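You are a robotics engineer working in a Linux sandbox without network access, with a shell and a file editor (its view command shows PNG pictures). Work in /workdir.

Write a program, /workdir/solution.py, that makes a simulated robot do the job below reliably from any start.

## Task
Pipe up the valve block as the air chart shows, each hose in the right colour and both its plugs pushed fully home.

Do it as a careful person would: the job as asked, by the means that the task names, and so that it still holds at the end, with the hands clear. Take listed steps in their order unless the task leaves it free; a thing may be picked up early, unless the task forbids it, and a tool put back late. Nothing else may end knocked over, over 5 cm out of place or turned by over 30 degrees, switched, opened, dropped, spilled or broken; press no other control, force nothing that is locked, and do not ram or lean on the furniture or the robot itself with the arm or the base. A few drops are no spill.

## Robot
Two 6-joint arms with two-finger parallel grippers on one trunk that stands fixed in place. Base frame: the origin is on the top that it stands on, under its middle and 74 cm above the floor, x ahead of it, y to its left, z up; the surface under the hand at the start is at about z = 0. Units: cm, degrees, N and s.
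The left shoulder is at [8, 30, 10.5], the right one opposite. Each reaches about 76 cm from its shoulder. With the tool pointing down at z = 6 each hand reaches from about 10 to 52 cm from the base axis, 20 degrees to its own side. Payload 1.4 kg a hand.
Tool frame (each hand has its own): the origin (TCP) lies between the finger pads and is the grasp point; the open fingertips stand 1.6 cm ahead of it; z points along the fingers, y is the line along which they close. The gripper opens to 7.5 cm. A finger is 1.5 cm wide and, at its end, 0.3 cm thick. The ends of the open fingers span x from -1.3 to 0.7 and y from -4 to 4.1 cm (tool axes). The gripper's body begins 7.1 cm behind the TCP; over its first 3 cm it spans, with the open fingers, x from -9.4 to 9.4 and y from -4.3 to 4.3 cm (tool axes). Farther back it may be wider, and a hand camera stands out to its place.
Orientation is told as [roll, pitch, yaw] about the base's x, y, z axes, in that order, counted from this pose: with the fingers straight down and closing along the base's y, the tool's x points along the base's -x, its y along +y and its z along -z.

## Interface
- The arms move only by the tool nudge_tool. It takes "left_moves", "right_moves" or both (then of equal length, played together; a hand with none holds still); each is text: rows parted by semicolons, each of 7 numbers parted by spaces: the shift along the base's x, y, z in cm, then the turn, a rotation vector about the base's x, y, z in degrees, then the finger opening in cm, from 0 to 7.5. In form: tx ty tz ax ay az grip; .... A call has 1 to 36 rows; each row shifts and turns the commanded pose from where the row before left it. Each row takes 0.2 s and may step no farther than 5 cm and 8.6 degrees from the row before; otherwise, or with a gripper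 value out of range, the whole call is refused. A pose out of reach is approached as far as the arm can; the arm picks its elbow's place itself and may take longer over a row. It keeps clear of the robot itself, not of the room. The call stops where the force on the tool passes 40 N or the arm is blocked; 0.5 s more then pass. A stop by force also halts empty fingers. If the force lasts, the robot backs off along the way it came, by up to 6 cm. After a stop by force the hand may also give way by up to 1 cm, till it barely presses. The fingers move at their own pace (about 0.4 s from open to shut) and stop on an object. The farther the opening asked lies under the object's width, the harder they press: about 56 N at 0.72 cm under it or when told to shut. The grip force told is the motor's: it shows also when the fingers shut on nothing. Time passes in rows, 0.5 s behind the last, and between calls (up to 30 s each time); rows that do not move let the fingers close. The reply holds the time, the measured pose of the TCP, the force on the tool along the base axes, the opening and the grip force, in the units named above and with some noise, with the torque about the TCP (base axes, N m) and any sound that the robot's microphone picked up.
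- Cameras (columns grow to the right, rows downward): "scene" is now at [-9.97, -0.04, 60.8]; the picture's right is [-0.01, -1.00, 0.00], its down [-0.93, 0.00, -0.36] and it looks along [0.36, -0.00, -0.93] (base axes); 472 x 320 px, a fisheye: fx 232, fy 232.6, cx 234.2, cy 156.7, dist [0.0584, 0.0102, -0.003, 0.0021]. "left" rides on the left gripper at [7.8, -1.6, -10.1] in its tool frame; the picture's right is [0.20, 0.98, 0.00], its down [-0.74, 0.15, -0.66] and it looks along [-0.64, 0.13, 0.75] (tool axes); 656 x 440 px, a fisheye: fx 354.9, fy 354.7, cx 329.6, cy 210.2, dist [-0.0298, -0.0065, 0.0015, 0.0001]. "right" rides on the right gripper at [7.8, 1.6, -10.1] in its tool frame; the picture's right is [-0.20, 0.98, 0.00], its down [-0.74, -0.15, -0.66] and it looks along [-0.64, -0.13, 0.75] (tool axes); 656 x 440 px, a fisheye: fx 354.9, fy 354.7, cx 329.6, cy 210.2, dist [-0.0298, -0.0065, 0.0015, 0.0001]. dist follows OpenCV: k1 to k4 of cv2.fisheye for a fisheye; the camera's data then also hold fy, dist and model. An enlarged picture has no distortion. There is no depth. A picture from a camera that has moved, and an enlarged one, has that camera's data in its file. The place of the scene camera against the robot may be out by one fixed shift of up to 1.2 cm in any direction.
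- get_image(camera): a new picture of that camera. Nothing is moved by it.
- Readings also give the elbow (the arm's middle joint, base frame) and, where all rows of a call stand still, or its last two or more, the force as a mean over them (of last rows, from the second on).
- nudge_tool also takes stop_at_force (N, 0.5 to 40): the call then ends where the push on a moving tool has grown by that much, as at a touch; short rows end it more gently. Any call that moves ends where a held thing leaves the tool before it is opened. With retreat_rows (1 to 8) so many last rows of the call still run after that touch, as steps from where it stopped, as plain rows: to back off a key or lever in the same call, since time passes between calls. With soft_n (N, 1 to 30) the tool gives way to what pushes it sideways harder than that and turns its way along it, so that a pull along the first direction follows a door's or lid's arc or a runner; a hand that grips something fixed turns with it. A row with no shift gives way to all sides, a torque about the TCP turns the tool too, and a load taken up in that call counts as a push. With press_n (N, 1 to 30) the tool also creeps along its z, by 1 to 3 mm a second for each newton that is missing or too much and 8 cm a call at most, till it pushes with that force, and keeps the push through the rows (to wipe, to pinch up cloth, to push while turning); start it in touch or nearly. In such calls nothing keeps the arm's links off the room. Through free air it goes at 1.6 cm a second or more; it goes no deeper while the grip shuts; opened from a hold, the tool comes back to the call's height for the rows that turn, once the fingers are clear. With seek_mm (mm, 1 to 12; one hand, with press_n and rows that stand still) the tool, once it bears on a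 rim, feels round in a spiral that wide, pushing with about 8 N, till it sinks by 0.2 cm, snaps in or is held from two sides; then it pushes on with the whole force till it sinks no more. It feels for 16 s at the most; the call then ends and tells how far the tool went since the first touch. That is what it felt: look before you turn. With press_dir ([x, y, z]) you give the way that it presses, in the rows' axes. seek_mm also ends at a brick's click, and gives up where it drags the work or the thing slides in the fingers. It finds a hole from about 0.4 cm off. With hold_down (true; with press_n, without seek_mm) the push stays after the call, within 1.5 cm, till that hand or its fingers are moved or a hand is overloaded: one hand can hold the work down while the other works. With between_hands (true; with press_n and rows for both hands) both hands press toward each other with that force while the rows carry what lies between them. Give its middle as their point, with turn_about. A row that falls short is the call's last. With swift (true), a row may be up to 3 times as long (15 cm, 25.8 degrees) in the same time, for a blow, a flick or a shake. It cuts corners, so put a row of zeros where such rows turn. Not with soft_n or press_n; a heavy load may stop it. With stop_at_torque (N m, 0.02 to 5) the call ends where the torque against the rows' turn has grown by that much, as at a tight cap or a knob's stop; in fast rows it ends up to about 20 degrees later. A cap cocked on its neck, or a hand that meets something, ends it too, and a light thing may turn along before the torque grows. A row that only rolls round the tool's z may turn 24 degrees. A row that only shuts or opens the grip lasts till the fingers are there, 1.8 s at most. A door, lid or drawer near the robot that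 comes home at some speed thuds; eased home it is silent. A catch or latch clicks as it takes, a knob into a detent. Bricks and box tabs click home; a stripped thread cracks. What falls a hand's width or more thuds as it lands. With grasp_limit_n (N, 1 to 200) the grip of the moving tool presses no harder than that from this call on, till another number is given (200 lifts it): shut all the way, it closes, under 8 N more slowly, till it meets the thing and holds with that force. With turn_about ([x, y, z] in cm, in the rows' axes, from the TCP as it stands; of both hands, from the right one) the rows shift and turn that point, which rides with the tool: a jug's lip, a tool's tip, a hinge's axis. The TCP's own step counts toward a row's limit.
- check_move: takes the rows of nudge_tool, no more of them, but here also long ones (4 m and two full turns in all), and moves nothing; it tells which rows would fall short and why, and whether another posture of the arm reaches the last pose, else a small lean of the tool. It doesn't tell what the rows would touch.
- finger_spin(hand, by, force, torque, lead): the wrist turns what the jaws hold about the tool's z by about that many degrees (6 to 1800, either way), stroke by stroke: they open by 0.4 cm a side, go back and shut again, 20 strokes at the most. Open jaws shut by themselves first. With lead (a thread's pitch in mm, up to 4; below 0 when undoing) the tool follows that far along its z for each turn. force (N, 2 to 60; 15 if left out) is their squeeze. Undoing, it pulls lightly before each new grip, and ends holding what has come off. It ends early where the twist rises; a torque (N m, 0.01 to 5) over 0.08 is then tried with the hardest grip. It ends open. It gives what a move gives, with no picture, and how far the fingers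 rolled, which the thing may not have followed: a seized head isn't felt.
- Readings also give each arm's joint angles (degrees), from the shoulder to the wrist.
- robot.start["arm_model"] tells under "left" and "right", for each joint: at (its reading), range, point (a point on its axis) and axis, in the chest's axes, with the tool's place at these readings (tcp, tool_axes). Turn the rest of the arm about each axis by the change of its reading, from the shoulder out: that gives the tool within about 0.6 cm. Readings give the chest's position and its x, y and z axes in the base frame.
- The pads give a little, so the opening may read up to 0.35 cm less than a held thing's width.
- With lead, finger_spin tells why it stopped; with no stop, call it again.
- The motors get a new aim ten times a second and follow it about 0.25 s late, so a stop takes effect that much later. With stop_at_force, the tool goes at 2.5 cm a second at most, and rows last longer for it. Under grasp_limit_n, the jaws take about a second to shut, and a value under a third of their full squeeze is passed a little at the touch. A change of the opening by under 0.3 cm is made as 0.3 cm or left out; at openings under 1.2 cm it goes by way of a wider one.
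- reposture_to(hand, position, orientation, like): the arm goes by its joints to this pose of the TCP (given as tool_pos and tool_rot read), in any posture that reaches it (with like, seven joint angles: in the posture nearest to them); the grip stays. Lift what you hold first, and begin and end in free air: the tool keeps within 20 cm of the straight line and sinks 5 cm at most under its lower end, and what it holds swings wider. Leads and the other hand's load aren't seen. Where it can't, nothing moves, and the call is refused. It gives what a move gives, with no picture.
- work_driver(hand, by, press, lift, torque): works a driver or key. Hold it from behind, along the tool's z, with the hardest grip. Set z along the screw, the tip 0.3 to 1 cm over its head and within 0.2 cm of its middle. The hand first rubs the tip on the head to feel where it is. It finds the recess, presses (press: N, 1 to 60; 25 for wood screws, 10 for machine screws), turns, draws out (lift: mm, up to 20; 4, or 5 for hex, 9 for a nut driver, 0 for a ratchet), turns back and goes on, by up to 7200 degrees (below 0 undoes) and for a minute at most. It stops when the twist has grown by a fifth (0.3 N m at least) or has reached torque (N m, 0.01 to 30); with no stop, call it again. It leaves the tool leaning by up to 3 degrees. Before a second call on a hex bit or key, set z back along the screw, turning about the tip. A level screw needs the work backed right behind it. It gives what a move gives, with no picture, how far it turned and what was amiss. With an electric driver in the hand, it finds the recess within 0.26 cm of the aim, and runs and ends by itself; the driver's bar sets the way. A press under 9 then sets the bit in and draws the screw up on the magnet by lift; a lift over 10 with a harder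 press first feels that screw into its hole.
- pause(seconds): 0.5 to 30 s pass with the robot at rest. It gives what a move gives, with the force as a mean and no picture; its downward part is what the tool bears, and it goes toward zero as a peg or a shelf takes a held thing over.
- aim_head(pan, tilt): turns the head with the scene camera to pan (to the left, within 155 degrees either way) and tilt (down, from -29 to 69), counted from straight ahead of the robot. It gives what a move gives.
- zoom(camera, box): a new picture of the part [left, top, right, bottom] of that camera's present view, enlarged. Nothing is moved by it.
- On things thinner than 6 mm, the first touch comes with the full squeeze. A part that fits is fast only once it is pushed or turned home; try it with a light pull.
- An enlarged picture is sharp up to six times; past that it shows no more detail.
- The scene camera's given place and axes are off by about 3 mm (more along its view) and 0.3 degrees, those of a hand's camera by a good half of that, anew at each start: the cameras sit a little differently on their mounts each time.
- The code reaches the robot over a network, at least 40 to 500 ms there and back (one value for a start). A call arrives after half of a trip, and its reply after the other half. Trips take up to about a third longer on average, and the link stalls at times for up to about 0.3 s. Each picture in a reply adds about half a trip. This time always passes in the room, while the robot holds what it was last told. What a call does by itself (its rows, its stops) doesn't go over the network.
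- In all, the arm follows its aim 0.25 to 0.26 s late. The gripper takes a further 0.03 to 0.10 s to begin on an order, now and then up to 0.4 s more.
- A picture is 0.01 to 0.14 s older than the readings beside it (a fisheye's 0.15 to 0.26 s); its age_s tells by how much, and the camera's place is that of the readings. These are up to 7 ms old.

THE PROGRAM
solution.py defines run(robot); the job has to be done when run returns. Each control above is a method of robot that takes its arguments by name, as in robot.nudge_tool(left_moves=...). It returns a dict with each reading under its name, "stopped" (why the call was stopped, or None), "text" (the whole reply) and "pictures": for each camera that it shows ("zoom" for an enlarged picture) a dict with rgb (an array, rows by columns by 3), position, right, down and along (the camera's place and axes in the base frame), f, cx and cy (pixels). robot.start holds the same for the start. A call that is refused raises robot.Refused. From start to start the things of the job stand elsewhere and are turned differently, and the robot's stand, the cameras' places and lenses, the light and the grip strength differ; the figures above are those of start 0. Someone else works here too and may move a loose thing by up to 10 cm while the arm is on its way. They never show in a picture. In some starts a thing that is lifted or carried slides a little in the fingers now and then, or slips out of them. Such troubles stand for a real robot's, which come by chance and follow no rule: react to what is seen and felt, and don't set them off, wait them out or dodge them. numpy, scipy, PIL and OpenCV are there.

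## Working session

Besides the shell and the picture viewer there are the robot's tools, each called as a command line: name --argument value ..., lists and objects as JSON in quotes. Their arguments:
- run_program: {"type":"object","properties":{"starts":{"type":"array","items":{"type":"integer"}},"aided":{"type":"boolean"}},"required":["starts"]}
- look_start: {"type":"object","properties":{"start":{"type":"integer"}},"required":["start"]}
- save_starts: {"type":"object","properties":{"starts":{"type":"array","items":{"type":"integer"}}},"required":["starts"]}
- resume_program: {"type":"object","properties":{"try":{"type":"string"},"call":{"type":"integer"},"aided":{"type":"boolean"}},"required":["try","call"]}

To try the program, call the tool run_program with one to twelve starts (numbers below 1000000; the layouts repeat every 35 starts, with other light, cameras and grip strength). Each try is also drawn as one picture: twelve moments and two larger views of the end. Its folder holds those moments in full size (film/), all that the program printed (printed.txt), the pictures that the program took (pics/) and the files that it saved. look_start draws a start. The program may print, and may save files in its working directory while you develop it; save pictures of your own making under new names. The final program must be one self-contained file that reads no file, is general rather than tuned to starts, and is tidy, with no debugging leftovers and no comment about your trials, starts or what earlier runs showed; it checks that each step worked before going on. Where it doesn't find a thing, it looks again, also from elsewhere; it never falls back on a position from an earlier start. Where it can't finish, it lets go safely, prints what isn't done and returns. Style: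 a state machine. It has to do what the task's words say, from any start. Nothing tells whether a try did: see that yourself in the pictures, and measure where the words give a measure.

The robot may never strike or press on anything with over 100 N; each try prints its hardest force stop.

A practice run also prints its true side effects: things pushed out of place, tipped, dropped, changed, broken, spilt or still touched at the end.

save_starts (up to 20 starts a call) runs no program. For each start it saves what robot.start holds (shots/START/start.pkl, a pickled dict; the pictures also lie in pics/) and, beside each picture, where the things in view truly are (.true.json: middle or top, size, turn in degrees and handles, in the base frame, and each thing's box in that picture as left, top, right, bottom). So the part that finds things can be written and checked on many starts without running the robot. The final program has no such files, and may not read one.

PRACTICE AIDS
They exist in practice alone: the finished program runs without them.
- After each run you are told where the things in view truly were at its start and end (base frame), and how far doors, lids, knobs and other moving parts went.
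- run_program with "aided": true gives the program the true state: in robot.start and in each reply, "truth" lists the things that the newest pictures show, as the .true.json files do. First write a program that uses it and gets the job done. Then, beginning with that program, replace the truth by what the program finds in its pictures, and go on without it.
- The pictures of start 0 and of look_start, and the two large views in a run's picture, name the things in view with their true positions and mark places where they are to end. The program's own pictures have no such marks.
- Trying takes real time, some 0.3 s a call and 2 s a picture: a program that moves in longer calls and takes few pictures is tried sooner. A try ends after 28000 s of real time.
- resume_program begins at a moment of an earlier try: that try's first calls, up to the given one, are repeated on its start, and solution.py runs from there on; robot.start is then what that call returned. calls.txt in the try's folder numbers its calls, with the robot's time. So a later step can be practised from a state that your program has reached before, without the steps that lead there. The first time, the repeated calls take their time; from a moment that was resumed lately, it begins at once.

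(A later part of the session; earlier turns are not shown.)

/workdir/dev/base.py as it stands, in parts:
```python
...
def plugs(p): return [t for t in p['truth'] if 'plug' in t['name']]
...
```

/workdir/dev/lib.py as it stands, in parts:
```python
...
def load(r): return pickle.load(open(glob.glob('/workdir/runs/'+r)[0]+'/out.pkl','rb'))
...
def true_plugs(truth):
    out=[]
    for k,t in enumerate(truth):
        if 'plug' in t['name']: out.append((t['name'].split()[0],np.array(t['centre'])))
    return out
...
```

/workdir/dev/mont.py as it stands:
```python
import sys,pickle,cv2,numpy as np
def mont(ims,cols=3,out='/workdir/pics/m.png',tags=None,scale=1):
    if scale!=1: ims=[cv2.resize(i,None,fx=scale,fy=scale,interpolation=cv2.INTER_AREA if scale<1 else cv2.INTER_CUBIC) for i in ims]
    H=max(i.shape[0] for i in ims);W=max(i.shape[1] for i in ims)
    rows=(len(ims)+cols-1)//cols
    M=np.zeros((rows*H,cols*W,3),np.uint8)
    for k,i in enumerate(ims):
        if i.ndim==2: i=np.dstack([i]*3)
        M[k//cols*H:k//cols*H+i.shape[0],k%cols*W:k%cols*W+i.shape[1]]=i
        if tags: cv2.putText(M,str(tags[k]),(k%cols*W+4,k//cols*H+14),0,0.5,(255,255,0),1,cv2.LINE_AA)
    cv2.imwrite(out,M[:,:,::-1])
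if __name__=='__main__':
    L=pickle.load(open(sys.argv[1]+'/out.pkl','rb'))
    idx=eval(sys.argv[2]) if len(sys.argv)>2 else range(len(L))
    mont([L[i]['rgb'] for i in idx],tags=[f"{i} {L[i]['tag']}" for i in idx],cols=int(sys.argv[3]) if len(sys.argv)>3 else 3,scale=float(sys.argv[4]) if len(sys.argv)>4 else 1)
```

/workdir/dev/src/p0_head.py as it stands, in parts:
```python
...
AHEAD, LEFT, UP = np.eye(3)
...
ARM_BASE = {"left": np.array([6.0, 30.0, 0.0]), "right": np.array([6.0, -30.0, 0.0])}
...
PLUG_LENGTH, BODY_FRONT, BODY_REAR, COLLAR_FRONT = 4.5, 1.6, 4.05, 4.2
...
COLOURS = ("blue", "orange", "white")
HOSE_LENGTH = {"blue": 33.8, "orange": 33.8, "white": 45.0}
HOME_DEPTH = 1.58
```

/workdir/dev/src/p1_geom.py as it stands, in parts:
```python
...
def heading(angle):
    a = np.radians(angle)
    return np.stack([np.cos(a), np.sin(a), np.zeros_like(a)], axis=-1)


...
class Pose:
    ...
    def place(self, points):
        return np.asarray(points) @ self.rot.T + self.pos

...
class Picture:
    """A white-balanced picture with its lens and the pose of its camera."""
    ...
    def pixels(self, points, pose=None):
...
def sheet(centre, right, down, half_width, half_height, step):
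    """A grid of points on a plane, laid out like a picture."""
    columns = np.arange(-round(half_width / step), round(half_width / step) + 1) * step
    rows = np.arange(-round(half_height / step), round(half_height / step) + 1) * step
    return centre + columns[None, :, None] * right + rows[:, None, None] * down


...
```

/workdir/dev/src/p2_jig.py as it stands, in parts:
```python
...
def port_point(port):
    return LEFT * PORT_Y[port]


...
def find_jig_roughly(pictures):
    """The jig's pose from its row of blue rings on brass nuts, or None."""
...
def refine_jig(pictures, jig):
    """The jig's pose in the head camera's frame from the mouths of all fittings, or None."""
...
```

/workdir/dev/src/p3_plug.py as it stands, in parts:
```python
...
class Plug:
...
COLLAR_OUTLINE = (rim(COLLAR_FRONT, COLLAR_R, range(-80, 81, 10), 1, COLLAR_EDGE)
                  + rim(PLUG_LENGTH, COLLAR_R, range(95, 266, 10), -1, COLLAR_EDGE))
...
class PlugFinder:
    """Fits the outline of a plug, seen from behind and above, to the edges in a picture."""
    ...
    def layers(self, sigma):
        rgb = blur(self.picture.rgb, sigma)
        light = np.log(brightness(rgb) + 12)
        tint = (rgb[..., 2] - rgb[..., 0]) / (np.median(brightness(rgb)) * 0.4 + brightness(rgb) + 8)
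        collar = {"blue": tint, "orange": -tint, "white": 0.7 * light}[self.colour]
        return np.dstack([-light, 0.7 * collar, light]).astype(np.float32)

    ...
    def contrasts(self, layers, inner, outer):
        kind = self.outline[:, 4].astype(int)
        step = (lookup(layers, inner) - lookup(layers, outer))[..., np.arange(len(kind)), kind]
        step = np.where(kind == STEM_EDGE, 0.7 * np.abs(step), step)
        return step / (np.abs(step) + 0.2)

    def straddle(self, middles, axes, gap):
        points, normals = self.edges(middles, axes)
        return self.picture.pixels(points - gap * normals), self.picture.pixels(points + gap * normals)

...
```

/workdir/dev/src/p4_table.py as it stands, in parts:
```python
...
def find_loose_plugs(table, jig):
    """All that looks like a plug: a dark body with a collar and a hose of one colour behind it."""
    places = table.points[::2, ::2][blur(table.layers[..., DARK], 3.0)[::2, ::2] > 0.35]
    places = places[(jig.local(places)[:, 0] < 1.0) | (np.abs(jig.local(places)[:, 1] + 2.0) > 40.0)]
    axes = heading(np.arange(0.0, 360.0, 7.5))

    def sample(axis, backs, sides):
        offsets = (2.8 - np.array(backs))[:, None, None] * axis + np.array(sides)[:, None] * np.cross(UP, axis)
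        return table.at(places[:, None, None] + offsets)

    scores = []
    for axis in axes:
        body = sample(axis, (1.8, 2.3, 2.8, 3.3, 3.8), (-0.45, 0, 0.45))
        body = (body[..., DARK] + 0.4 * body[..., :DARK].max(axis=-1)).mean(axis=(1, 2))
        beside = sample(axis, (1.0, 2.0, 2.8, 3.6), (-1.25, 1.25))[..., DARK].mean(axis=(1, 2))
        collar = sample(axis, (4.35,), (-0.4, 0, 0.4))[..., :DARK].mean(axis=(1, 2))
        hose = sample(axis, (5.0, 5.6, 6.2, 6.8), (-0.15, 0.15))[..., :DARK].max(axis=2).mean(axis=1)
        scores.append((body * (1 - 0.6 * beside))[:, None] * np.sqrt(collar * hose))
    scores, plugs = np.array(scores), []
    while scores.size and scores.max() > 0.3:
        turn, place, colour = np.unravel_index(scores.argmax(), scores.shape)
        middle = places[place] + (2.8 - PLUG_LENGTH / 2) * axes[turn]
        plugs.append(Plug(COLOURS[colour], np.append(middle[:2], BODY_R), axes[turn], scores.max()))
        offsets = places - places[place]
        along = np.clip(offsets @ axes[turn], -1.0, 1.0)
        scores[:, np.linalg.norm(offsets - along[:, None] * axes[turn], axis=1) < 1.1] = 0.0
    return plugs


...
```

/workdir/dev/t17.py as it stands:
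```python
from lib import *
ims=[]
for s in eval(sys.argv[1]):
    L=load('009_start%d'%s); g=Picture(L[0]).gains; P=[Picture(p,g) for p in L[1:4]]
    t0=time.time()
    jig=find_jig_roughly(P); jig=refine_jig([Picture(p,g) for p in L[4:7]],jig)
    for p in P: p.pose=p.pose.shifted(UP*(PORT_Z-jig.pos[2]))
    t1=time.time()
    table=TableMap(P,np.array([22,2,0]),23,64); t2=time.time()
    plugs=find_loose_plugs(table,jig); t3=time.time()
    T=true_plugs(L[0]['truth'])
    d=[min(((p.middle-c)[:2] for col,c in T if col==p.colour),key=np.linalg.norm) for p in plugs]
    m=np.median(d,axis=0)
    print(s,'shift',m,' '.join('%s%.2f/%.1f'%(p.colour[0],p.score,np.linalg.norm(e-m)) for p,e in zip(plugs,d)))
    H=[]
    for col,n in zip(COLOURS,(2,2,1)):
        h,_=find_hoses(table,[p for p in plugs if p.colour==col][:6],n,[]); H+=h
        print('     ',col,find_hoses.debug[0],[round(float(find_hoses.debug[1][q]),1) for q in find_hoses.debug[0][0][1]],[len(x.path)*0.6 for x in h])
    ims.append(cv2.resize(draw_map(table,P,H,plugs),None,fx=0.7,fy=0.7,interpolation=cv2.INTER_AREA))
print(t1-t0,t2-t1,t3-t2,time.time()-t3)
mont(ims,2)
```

View /workdir/pics/m.png

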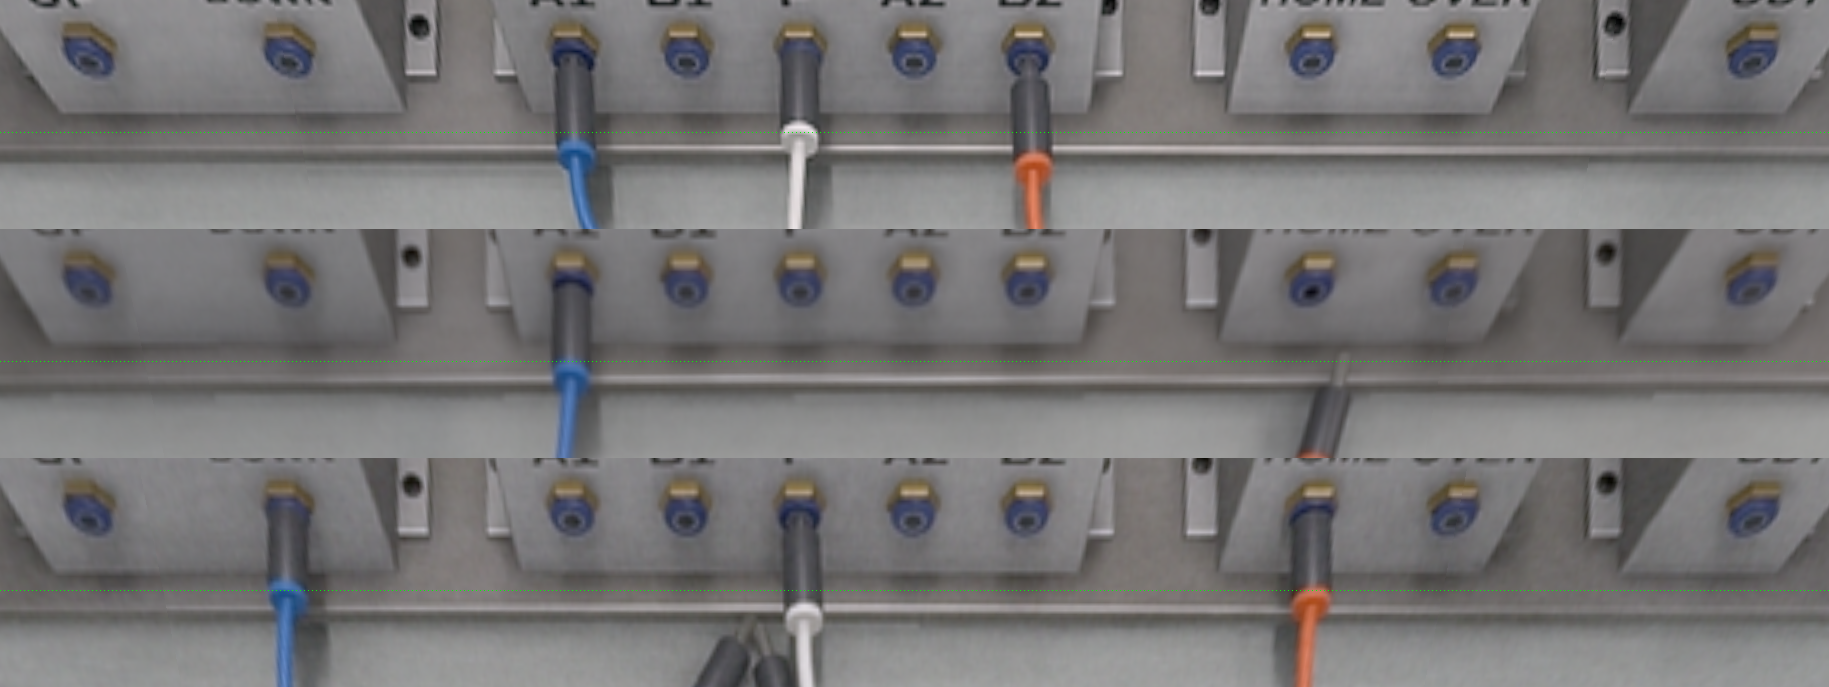

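```bash
cd /workdir/dev; python - <<'EOF'
p='/workdir/dev/src/p3_plug.py'; s=open(p).read()
s=s.rstrip('\n')+'''


def plug_in_port(jig, port, colour, depth):
    return Plug(colour, jig.place(port_point(port) + (depth - PLUG_LENGTH / 2) * AHEAD), jig.rot[:, 0], port=port)


def seated_depth(pictures, jig, port, colour):
    """How deep a plug sits in a fitting, from where its collar shows; None if there is none."""
    home = plug_in_port(jig, port, colour, HOME_DEPTH)
    picture = min(pictures, key=lambda p: np.abs(p.pixels(home.middle) - p.size / 2).max())
    finder = PlugFinder(picture, colour, np.array(COLLAR_OUTLINE))
    shifts = sheet(-0.6 * AHEAD, LEFT, AHEAD, 0.3, 1.0, 0.03).reshape(-1, 3)
    middles = home.middle + shifts @ jig.rot.T
    edges = finder.straddle(middles, np.broadcast_to(home.axis, middles.shape), 0.12)
    scores = finder.contrasts(finder.layers(0.6), *edges).mean(axis=1)
    seated_depth.debug = scores.max()  # DEV
    return HOME_DEPTH + shifts[scores.argmax(), 0] if scores.max() > 0.3 else None
'''
open(p,'w').write(s)
p='/workdir/dev/src/p0_head.py'; s=open(p).read()
s=s.replace('{"blue": 33.8, "orange": 33.8, "white": 45.0}','{"blue": 34.2, "orange": 34.2, "white": 45.5}')
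open(p,'w').write(s)
p='/workdir/dev/src/p4_table.py'; s=open(p).read()
s=s.replace('''        offsets = places - places[place]
        along = np.clip(offsets @ axes[turn], -1.0, 1.0)
        scores[:, np.linalg.norm(offsets - along[:, None] * axes[turn], axis=1) < 1.1] = 0.0
''','''        distance = np.linalg.norm(places - places[place], axis=1)
        scores[np.ix_(axes @ axes[turn] > 0.7, distance < 1.3, [colour])] = 0.0
        scores[:, distance < 2.6] *= 1.0 - 0.5 * plugs[-1].score
''')
s=s.replace('''    axes = heading(np.arange(0.0, 360.0, 7.5))
''','''    places = places[np.min([np.linalg.norm(places - base, axis=1) for base in ARM_BASE.values()], axis=0) > 6.0]
    axes = heading(np.arange(0.0, 360.0, 7.5))
''')
open(p,'w').write(s)
EOF
cat > t18.py <<'EOF'
from lib import *
for s in (0,2,6):
    L=load('011_start%d'%s); g=Picture(L[0]).gains; P=[Picture(p,g) for p in L[-3:]]
    jig=find_jig_roughly([Picture(p,g) for p in L[1:4]]); jig=refine_jig([Picture(p,g) for p in L[4:7]],jig)
    print([(c,p) for c,p in true_plugs(L[-1]['truth']) if p[2]>2])
    for col in COLOURS:
        o=[]
        for port in range(10):
            d=seated_depth(P,jig,port,col); o.append('%s(%.2f)'%('%.2f'%d if d else '-',seated_depth.debug))
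        print(col,*o)
EOF
python t18.py; python t17.py "[5,6,8,9,14]"
```

```text
[('blue', array([36.3, 12.9,  4.5])), ('orange', array([35.9, -3.1,  4.5])), ('white', array([36.8,  5. ,  4.5]))]
blue -(0.02) -(0.03) 1.13(0.53) -(0.04) -(0.02) -(0.03) -(0.24) -(0.04) -(0.03) -(0.03)
orange -(0.03) -(0.03) -(0.10) -(0.04) -(0.03) -(0.03) 0.68(0.58) -(0.03) -(0.04) -(0.03)
white -(0.17) -(0.22) -(0.18) -(0.28) 1.67(0.56) -(0.30) -(0.20) 1.64(0.31) -(0.28) -(0.23)
[('blue', array([36.5,  8. ,  4.5]))]
blue -(0.04) -(0.04) 1.37(0.51) -(0.04) -(0.05) -(0.05) -(0.05) -(0.05) -(0.04) -(0.04)
orange -(0.03) -(0.04) -(-0.00) -(0.06) -(0.05) -(0.06) -(0.06) -(0.05) -(0.03) -(0.04)
white -(0.17) -(0.22) -(0.20) -(0.28) -(0.28) -(0.29) -(0.28) 1.61(0.32) -(0.23) -(0.21)
[('blue', array([36.8, 18. ,  4.5])), ('orange', array([ 36.7, -18. ,   4.5])), ('white', array([36.2, -0.1,  4.5]))]
blue -(0.03) 1.73(0.52) -(0.04) -(0.04) -(0.06) -(0.05) -(0.05) -(0.04) -(0.04) -(0.05)
orange -(0.05) -(-0.04) -(0.06) -(0.06) -(0.06) -(0.05) -(0.07) 1.49(0.56) -(0.04) -(0.04)
white -(0.19) -(0.21) -(0.25) -(0.29) 0.92(0.53) 1.61(0.31) -(0.28) -(0.30) -(0.22) -(0.17)
5 shift [ 0.83 -0.59] b1.00/0.5 o1.00/0.2 b0.99/0.2 o0.98/0.2 o0.97/0.4 b0.95/0.5 b0.95/0.1 w0.90/0.3 w0.85/0.4 o0.59/0.0 w0.31/20.1 b0.30/2.2
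      blue [(22.0, [(0, 1), (2, 3)]), (41.3, [(0, 1), (3, 4)]), (96.8, [(0, 1), (2, None)])] [2.6, 1.9] [34.199999999999996, 34.199999999999996]
      orange [(17.6, [(0, 3), (1, 2)]), (80.0, [(0, None), (1, 2)]), (90.4, [(1, 2), (3, None)])] [5.2, 2.5] [34.199999999999996, 34.199999999999996]
      white [(26.6, [(0, 1)]), (86.1, [(0, None)]), (87.5, [(1, None)])] [8.9] [45.6]
6 shift [-0.64  0.35] b0.99/0.2 o0.99/0.5 b0.99/0.2 b0.97/0.3 o0.96/0.3 o0.92/0.3 o0.91/0.3 w0.90/0.2 w0.78/0.3 b0.66/0.5 w0.47/25.4 w0.45/15.3 b0.40/10.2 b0.38/12.9 b0.34/1.2 b0.32/3.0
      blue [(32.6, [(0, 3), (1, 2)]), (74.9, [(0, 1), (2, 3)]), (81.5, [(0, 4), (1, 2)])] [1.5, 1.5] [34.199999999999996, 34.199999999999996]
      orange [(15.1, [(0, 3), (1, 2)]), (88.2, [(0, None), (1, 2)]), (88.6, [(0, 3), (1, None)])] [2.7, 2.5] [34.199999999999996, 34.199999999999996]
      white [(39.5, [(0, 1)]), (99.7, [(0, None)]), (102.9, [(1, None)])] [6.4] [45.6]
8 shift [-0.47 -0.15] b1.00/0.0 o0.99/0.4 b0.99/0.3 o0.99/0.2 b0.98/0.2 o0.96/0.0 w0.95/0.3 o0.94/0.2 w0.89/0.4 b0.85/0.0 w0.41/18.8 o0.39/13.6 b0.35/17.4 b0.34/2.4 b0.31/3.9
      blue [(32.1, [(0, 2), (1, 3)]), (51.1, [(0, 2), (3, 5)]), (104.3, [(0, 2), (1, None)])] [2.9, 2.0] [34.199999999999996, 34.199999999999996]
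      orange [(24.8, [(0, 3), (1, 2)]), (98.9, [(0, None), (1, 2)]), (99.1, [(0, 3), (1, None)])] [2.4, 2.6] [34.199999999999996, 34.199999999999996]
      white [(29.8, [(0, 1)]), (89.7, [(0, None)]), (91.4, [(1, None)])] [9.5] [45.6]
9 shift [ 0.2  -0.23] b1.00/0.1 o1.00/0.3 w0.97/0.3 b0.96/0.8 b0.95/0.4 o0.95/0.4 o0.94/0.2 w0.86/0.1 o0.74/0.3 b0.67/0.2 w0.48/20.6 w0.42/38.9 w0.40/33.1
      blue [(18.9, [(0, 1), (2, 3)]), (82.5, [(0, 1), (2, None)]), (89.2, [(0, 1), (3, None)])] [2.8, 6.1] [34.8, 34.199999999999996]
      orange [(15.2, [(0, 3), (1, 2)]), (83.8, [(0, None), (1, 2)]), (89.0, [(0, 3), (1, None)])] [2.5, 2.6] [34.199999999999996, 34.199999999999996]
      white [(55.1, [(0, 1)]), (111.0, [(0, None)]), (113.9, [(1, None)])] [12.8] [45.6]
14 shift [-0.55 -0.48] o1.00/0.3 b0.99/0.6 o0.97/0.3 b0.96/0.3 b0.95/0.3 w0.94/0.6 b0.93/0.2 o0.93/0.1 w0.89/0.1 b0.62/6.7 o0.40/0.2 b0.39/4.2 o0.38/7.6 b0.35/11.0 w0.33/24.4 b0.33/8.6
      blue [(37.8, [(0, 2), (1, 3)]), (59.2, [(0, 2), (1, 5)]), (77.1, [(0, 3), (1, 2)])] [1.4, 1.2] [34.199999999999996, 34.199999999999996]
      orange [(28.2, [(0, 3), (1, 2)]), (84.2, [(0, None), (1, 2)]), (90.2, [(0, 4), (1, 2)])] [6.8, 1.9] [33.6, 34.199999999999996]
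      white [(26.8, [(0, 1)]), (87.8, [(0, None)]), (89.1, [(1, None)])] [8.5] [45.6]
0.1622934341430664 0.3225741386413574 0.48146533966064453 2.3117616176605225
```

```bash
cd /workdir; sed -n '18,62p;85,125p' runs/011_start6/log.txt | grep -v "^\[[0-9 sp]*\]    \. .*w [0-9.]*  $" | cut -c1-210; cat dev/t_ik.py; grep -n check_move -r dev/e*.py | cut -c1-220
```

```text
[28 37s p16]    tip [-2.   -0.01 -0.06] ang [ 0.    0.19 -0.3 ] tool [-0.3  28.31  0.18]
[30 38s p17]    tip [-1.21 -0.04 -0.1 ] ang [ 0.    0.13 -0.43] tool [-0.43 28.37 -0.14]
[32 40s p18]    tip [-0.69 -0.25  0.05] ang [ 0.   -0.05 -0.34] tool [-0.34 28.55 -0.25]
[34 42s p19]    tip [-0.48  0.11  0.08] ang [ 0.   -0.18  0.22] tool [ 0.22 28.68 -0.26]
[36 44s p20]   push 0.25 0 tip [ 0.14 -0.07 -0.08] rot [-0.13  0.13 -0.08] dq [-0.1   0.06 -0.19  0.05  0.14 -0.11] M [0.02, -0.01, 0.02] None
[37 45s p20]   push 0.24 3 tip [ 0.31 -0.17 -0.01] rot [-0.05 -0.17 -0.13] dq [-0.29 -0.2  -0.07 -2.49  0.86 -0.06] M [-0.03, 0.04, 0.01] None
[38 47s p20]   push 0.41 6 tip [ 0.59 -0.05  0.06] rot [ 0.12 -0.37  0.08] dq [-0.23 -0.19 -0.12 -5.26  1.54  0.  ] M [-0.09, 0.04, -0.02] None
[39 48s p20]   push 0.69 9 tip [1.04 0.   0.12] rot [ 0.11 -0.97  0.28] dq [-0.24 -0.08 -0.49 -7.4   2.14  0.02] M [0.0, 0.17, -0.03] None
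[40 50s p20]   push 1.14 12 tip [1.31 0.04 0.09] rot [ 0.37 -0.78  0.14] dq [ -0.44   0.04  -0.71 -10.55   2.89   0.1 ] M [0.0, 0.09, 0.04] None
[41 50s p21]    tip [1.06 0.   0.02] ang [ 0.   -0.26  0.14] tool [ 0.14 28.76 -0.19]
[42 52s p21]   push 1.41 15 tip [1.52 0.07 0.11] rot [ 0.63 -0.58  0.19] dq [ -0.61  -0.04  -0.62 -13.84   3.56   0.04] M [0.02, 0.03, 0.02] None
[43 54s p21]    . left n 5 [36.33, 17.64, 6.46] [0.6, -32.5, -0.7] F [-20.57, 3.15, 2.1] w 1.17  ['heard: snap']
[43 54s p21]   push 1.62 18 tip [1.98 0.06 0.2 ] rot [ 0.62 -1.18  0.39] dq [ -0.66  -0.12  -0.75 -16.07   4.1    0.01] M [-0.01, 0.15, 0.05] None
[44 55s p21]   push 2.08 21 tip [2.09 0.12 0.17] rot [ 0.8  -0.18  0.39] dq [ -0.75  -0.16  -0.44 -20.36   5.13  -0.14] M [0.01, -0.01, 0.05] None
[45 55s p22]    tip [ 1.57 -0.    0.  ] ang [-0.    0.87  0.31] tool [ 0.31 27.63  0.15]
[46 57s p22]    . left n 5 [36.01, 17.59, 6.28] [0.4, -30.4, -0.9] F [-30.7, 1.54, 10.43] w 1.17  ['stops so far: 1', 'stopped in row 5 (left hand): the arm was blocked; the commanded pose is now the measured o
[46 57s p22]   push 2.19 24 tip [ 1.63 -0.01 -0.09] rot [0.48 0.92 0.08] dq [ -0.99   0.02  -0.88 -23.99   6.74  -0.38] M [0.02, -0.05, -0.05] stopped in row 5 (left hand): the arm was blocked; the commanded po
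[47 58s p22]    . left n 2 [36.0, 17.7, 6.28] [0.6, -30.3, -0.9] F [-2.15, -0.43, 2.17] w 2.36  ['stops so far: 1']
[49 60s p23]    . left n 7 [32.88, 17.51, 14.23] [0.2, -32.0, -1.1] F [-0.3, 0.2, -1.4] w 2.36  ['stops so far: 1']
[51 68s p24]    . left n 36 [-21.69, 57.63, 19.06] [0.3, -29.6, 135.4] F [1.0, -2.3, -1.0] w 2.36  ['stops so far: 1']
[52 68s p25] TRUE [(array([36.8, 18. ,  4.5]), array([1., 0., 0.]))]
[53 68s p26] PLUG orange hose plug right [ 27.7 -43.8   0.7] -95.44 port 7
[54 77s p26]    . right n 36 [30.47, -35.32, 12.8] [0.9, -23.9, -44.7] F [-0.7, -0.4, -0.5] w 2.81  ['stops so far: 1']
[55 80s p26]    . right n 11 [27.61, -42.06, 5.16] [-0.6, -29.5, -94.7] F [-0.1, -0.9, 0.7] w 2.81  ['stops so far: 1']
[57 80s p28] hover [ 28.18 -44.2    0.99] -100.48 -0.01 0.58
[58 81s p28]    . right n 2 [28.42, -42.68, 3.75] [-0.6, -29.9, -99.8] F [-1.6, 0.7, 0.4] w 2.81  ['stops so far: 1']
[59 81s p29] hover [ 28.08 -44.28   0.97] -101.52 -0.01 0.58
[60 83s p29]    . right n 4 [28.51, -43.12, 2.07] [0.0, -29.9, -101.8] F [-0.8, 0.3, 0.7] w 2.81  ['stops so far: 1']
[61 83s p30] down [ 0.32 -0.2   1.21] 0.61
[62 85s p30]    . right n 2 [28.54, -43.08, 2.06] [0.2, -30.0, -101.9] F [0.57, 0.11, 1.42] w 1.24  ['stops so far: 1']
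[63 86s p30]    . right n 5 [28.75, -43.28, 8.89] [1.1, -30.1, -102.8] F [0.7, 0.3, -1.3] w 1.24  ['stops so far: 1']
[64 86s p31] held [0.41 0.13 1.05] [-2.26  0.13  2.63] [0.  0.6 0. ] 0.67
[65 91s p31]    . right n 17 [30.05, -18.01, 5.99] [-0.6, -29.9, -0.6] F [1.5, -0.5, 0.5] w 1.24  ['stops so far: 1']
[66 91s p32] held [0.34 0.13 1.15] [-2.33  0.13  2.73] [-0.   0.6 -0. ] 0.68
[84 111s p39]    . right n 6 [36.23, -17.88, 5.98] [2.7, -29.8, -4.6] F [-25.04, -1.33, 6.57] w 1.24  ['stops so far: 1']
[84 111s p39]   push 2.08 18 tip [ 2.06 -0.01  0.09] rot [-0.12  0.06 -0.21] dq [ -0.42  -0.15  -0.48 -17.99   5.09  -0.07] M [0.01, -0.02, -0.08] None
[85 113s p39]    . right n 5 [36.3, -17.89, 6.03] [2.7, -29.8, -4.6] F [-26.74, -1.17, 6.11] w 1.24  ['stops so far: 1']
[85 113s p39]   push 2.16 21 tip [ 2.13 -0.02  0.14] rot [-0.12  0.06 -0.21] dq [ -0.47  -0.1   -0.55 -21.04   5.96  -0.04] M [-0.03, 0.14, -0.11] None
[86 113s p40]    tip [ 1.59  0.08 -0.01] ang [-0.    1.04  0.42] tool [ 0.42 29.56 -0.15]
[87 116s p40]    . right n 5 [35.92, -17.94, 6.03] [3.1, -28.9, -4.4] F [0.48, 2.1, -7.68] w 1.24  ['stops so far: 1']
[87 116s p40]   push 2.23 24 tip [ 1.73 -0.03  0.09] rot [0.3  0.93 0.18] dq [ -0.31   0.37  -0.92 -24.82   7.76   0.19] M [-0.03, 0.23, 0.07] None
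[88 117s p40]    . right n 4 [35.89, -17.82, 6.35] [3.8, -29.6, -5.3] F [6.3, 2.63, -18.54] w 1.24  ['stops so far: 1']
[88 117s p40]   push 1.83 27 tip [1.72 0.06 0.46] rot [ 0.85  0.18 -0.37] dq [ -0.24   0.41  -0.59 -27.37   8.72  -0.27] M [0.05, 0.33, 0.09] None
[89 119s p40]    . right n 5 [35.88, -17.78, 6.58] [4.5, -30.5, -5.8] F [7.78, 3.56, -27.54] w 1.24  ['stops so far: 1']
[89 119s p40]   push 1.82 30 tip [1.73 0.11 0.74] rot [ 1.37 -0.77 -0.51] dq [ -0.34   1.35  -1.41 -29.52   9.59  -0.45] M [0.09, 0.19, 0.09] None
[90 119s p41]    tip [1.52 0.03 0.41] ang [ 0.   -0.03 -0.52] tool [-0.52 30.63  1.38]
[91 119s p42]    tip [1.52 0.03 0.41] ang [ 0.   -0.04 -0.53] tool [-0.53 30.64  1.38]
[92 124s p42]    . right n 26 [35.53, -17.81, 5.09] [1.0, -28.7, -2.4] F [-5.4, -1.2, 19.3] w 1.17  ['stops so far: 2, the hardest at 46 N', 'stopped in row 22 (right hand): the force on the tool passed its lim
[92 124s p42]   push 1.73 0 tip [ 1.33  0.11 -0.87] rot [-1.53  1.25  1.16] dq [-0.81 -1.28 -0.22 -0.14 -0.61  0.72] M [0.05, 0.07, -0.11] stopped in row 22 (right hand): the force on the tool passed its limit 
[93 124s p43]    tip [ 1.48  0.06 -0.58] ang [-0.    0.78  0.79] tool [ 0.81 29.82 -1.34]
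[94 124s p44] held [0.31 0.14 0.86] [-2.59  0.14  1.95] [ 0.  -9.4  0. ] 0.70
[95 124s p45]    tip [1.32 0.09 0.24] ang [ 0.   -9.21  1.03] tool [ 0.82 29.81 -1.36]
[96 128s p45]    . right n 9 [35.07, -17.95, 4.77] [0.3, -27.6, -1.9] F [1.98, 0.31, 19.86] w 1.17  ['stops so far: 2, the hardest at 46 N']
[96 128s p45]   push 1.73 -8 tip [ 0.72 -0.02 -0.44] rot [-2.1   2.37  1.33] dq [-0.82 -1.42 -0.1   6.82 -3.02  0.68] M [-0.05, 0.06, -0.09] None
[97 128s p46]    tip [1.32 0.09 0.24] ang [ 0.   -9.15  1.05] tool [ 0.82 29.75 -1.5 ]
[98 131s p46]    . right n 10 [35.55, -17.88, 5.03] [0.6, -28.4, -2.4] F [-5.51, -1.18, 21.19] w 1.17  ['stops so far: 2, the hardest at 46 N']
[98 131s p46]   push 1.73 0 tip [ 1.21  0.03 -0.13] rot [-1.87  1.57  0.97] dq [-0.79 -1.66  0.12 -0.54 -0.84  0.64] M [-0.01, 0.03, -0.09] None
[99 133s p46]    . right n 2 [35.15, -18.02, 4.35] [0.1, -27.1, -2.1] F [-1.05, -0.24, 4.98] w 2.36  ['stops so far: 2, the hardest at 46 N']
[101 135s p47]    . right n 6 [31.13, -17.8, 12.07] [0.5, -27.0, -1.1] F [-0.9, -0.5, -1.4] w 2.36  ['stops so far: 2, the hardest at 46 N']
[103 142s p48]    . right n 36 [-21.7, -57.69, 19.2] [0.3, -30.2, -136.1] F [3.0, 1.1, -1.3] w 2.36  ['stops so far: 2, the hardest at 46 N']
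[104 142s p49] TRUE [(array([ 36.7, -18. ,   4.5]), array([1.  , 0.  , 0.05]))]
[105 142s p50] PLUG white hose plug right [19.7 18.2  0.7] 87.27 port 4
[106 151s p50]    . right n 36 [36.13, -9.24, 15.65] [-0.2, -29.0, 39.9] F [-2.1, -0.7, -1.7] w 2.77  ['stops so far: 2, the hardest at 46 N']
[107 154s p50]    . right n 15 [19.54, 16.6, 5.3] [-0.1, -29.1, 86.8] F [-0.2, 0.1, 0.9] w 2.77  ['stops so far: 2, the hardest at 46 N']
[109 154s p52] hover [19.17 18.45  1.61] 83.53 0.01 0.61
[110 156s p52]    . right n 2 [19.05, 17.02, 4.44] [-0.4, -30.1, 85.2] F [0.4, -0.2, 0.3] w 2.77  ['stops so far: 2, the hardest at 46 N']
[111 156s p53] hover [18.95 18.46  1.65] 83.30 0.00 0.60
[112 158s p53]    . right n 4 [18.83, 17.06, 2.59] [0.0, -30.1, 83.0] F [0.9, 0.0, 1.2] w 2.77  ['stops so far: 2, the hardest at 46 N']
[113 158s p54] down [ 0.04 -0.08  1.21] 0.60
[114 160s p54]    . right n 2 [18.87, 17.07, 2.55] [0.0, -30.1, 82.9] F [-0.56, -1.96, 1.29] w 1.24  ['stops so far: 2, the hardest at 46 N']
[115 161s p54]    . right n 5 [18.93, 17.52, 9.17] [-0.3, -30.7, 83.2] F [0.6, -0.4, -1.9] w 1.24  ['stops so far: 2, the hardest at 46 N']
[116 161s p55] held [-0.19  0.06  1.42] [-2.89  0.06  2.94] [ 0.  -0.6  0. ] 0.30
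[117 165s p55]    . right n 14 [29.35, -0.22, 6.2] [-0.3, -29.3, -0.1] F [-0.3, -0.2, 0.8] w 1.24  ['stops so far: 2, the hardest at 46 N']
[118 165s p56] held [0.1  0.11 1.04] [-2.59  0.11  2.59] [ 0.  -0.1  0. ] 0.47
[119 165s p57]    tip [-4.49 -0.24  0.43] ang [ 0.   -0.45  2.87] tool [ 2.85 30.35 -2.73]
exec(open('dev/src/p0_head.py').read()+open('dev/src/p1_geom.py').read())
import re
np.set_printoptions(precision=1,suppress=True,linewidth=160)
for f in ('runs/005_start0/printed.txt','runs/006_start0/printed.txt'):
  for l in list(open(f))[::3]:
    m=re.search(r'(left|right) t.*pos (\[.*?\]) (\[.*?\]).* q (\[.*?\])',l)
    if m:
        P=Pose(np.array(eval(m[2])),Rotation.from_euler('xyz',eval(m[3]),degrees=True).as_matrix()@TOOL_DOWN)
        print(m[1],arm_posture(m[1],P)[0],np.delete(eval(m[4]),2),tool_angles(P.rot))
```

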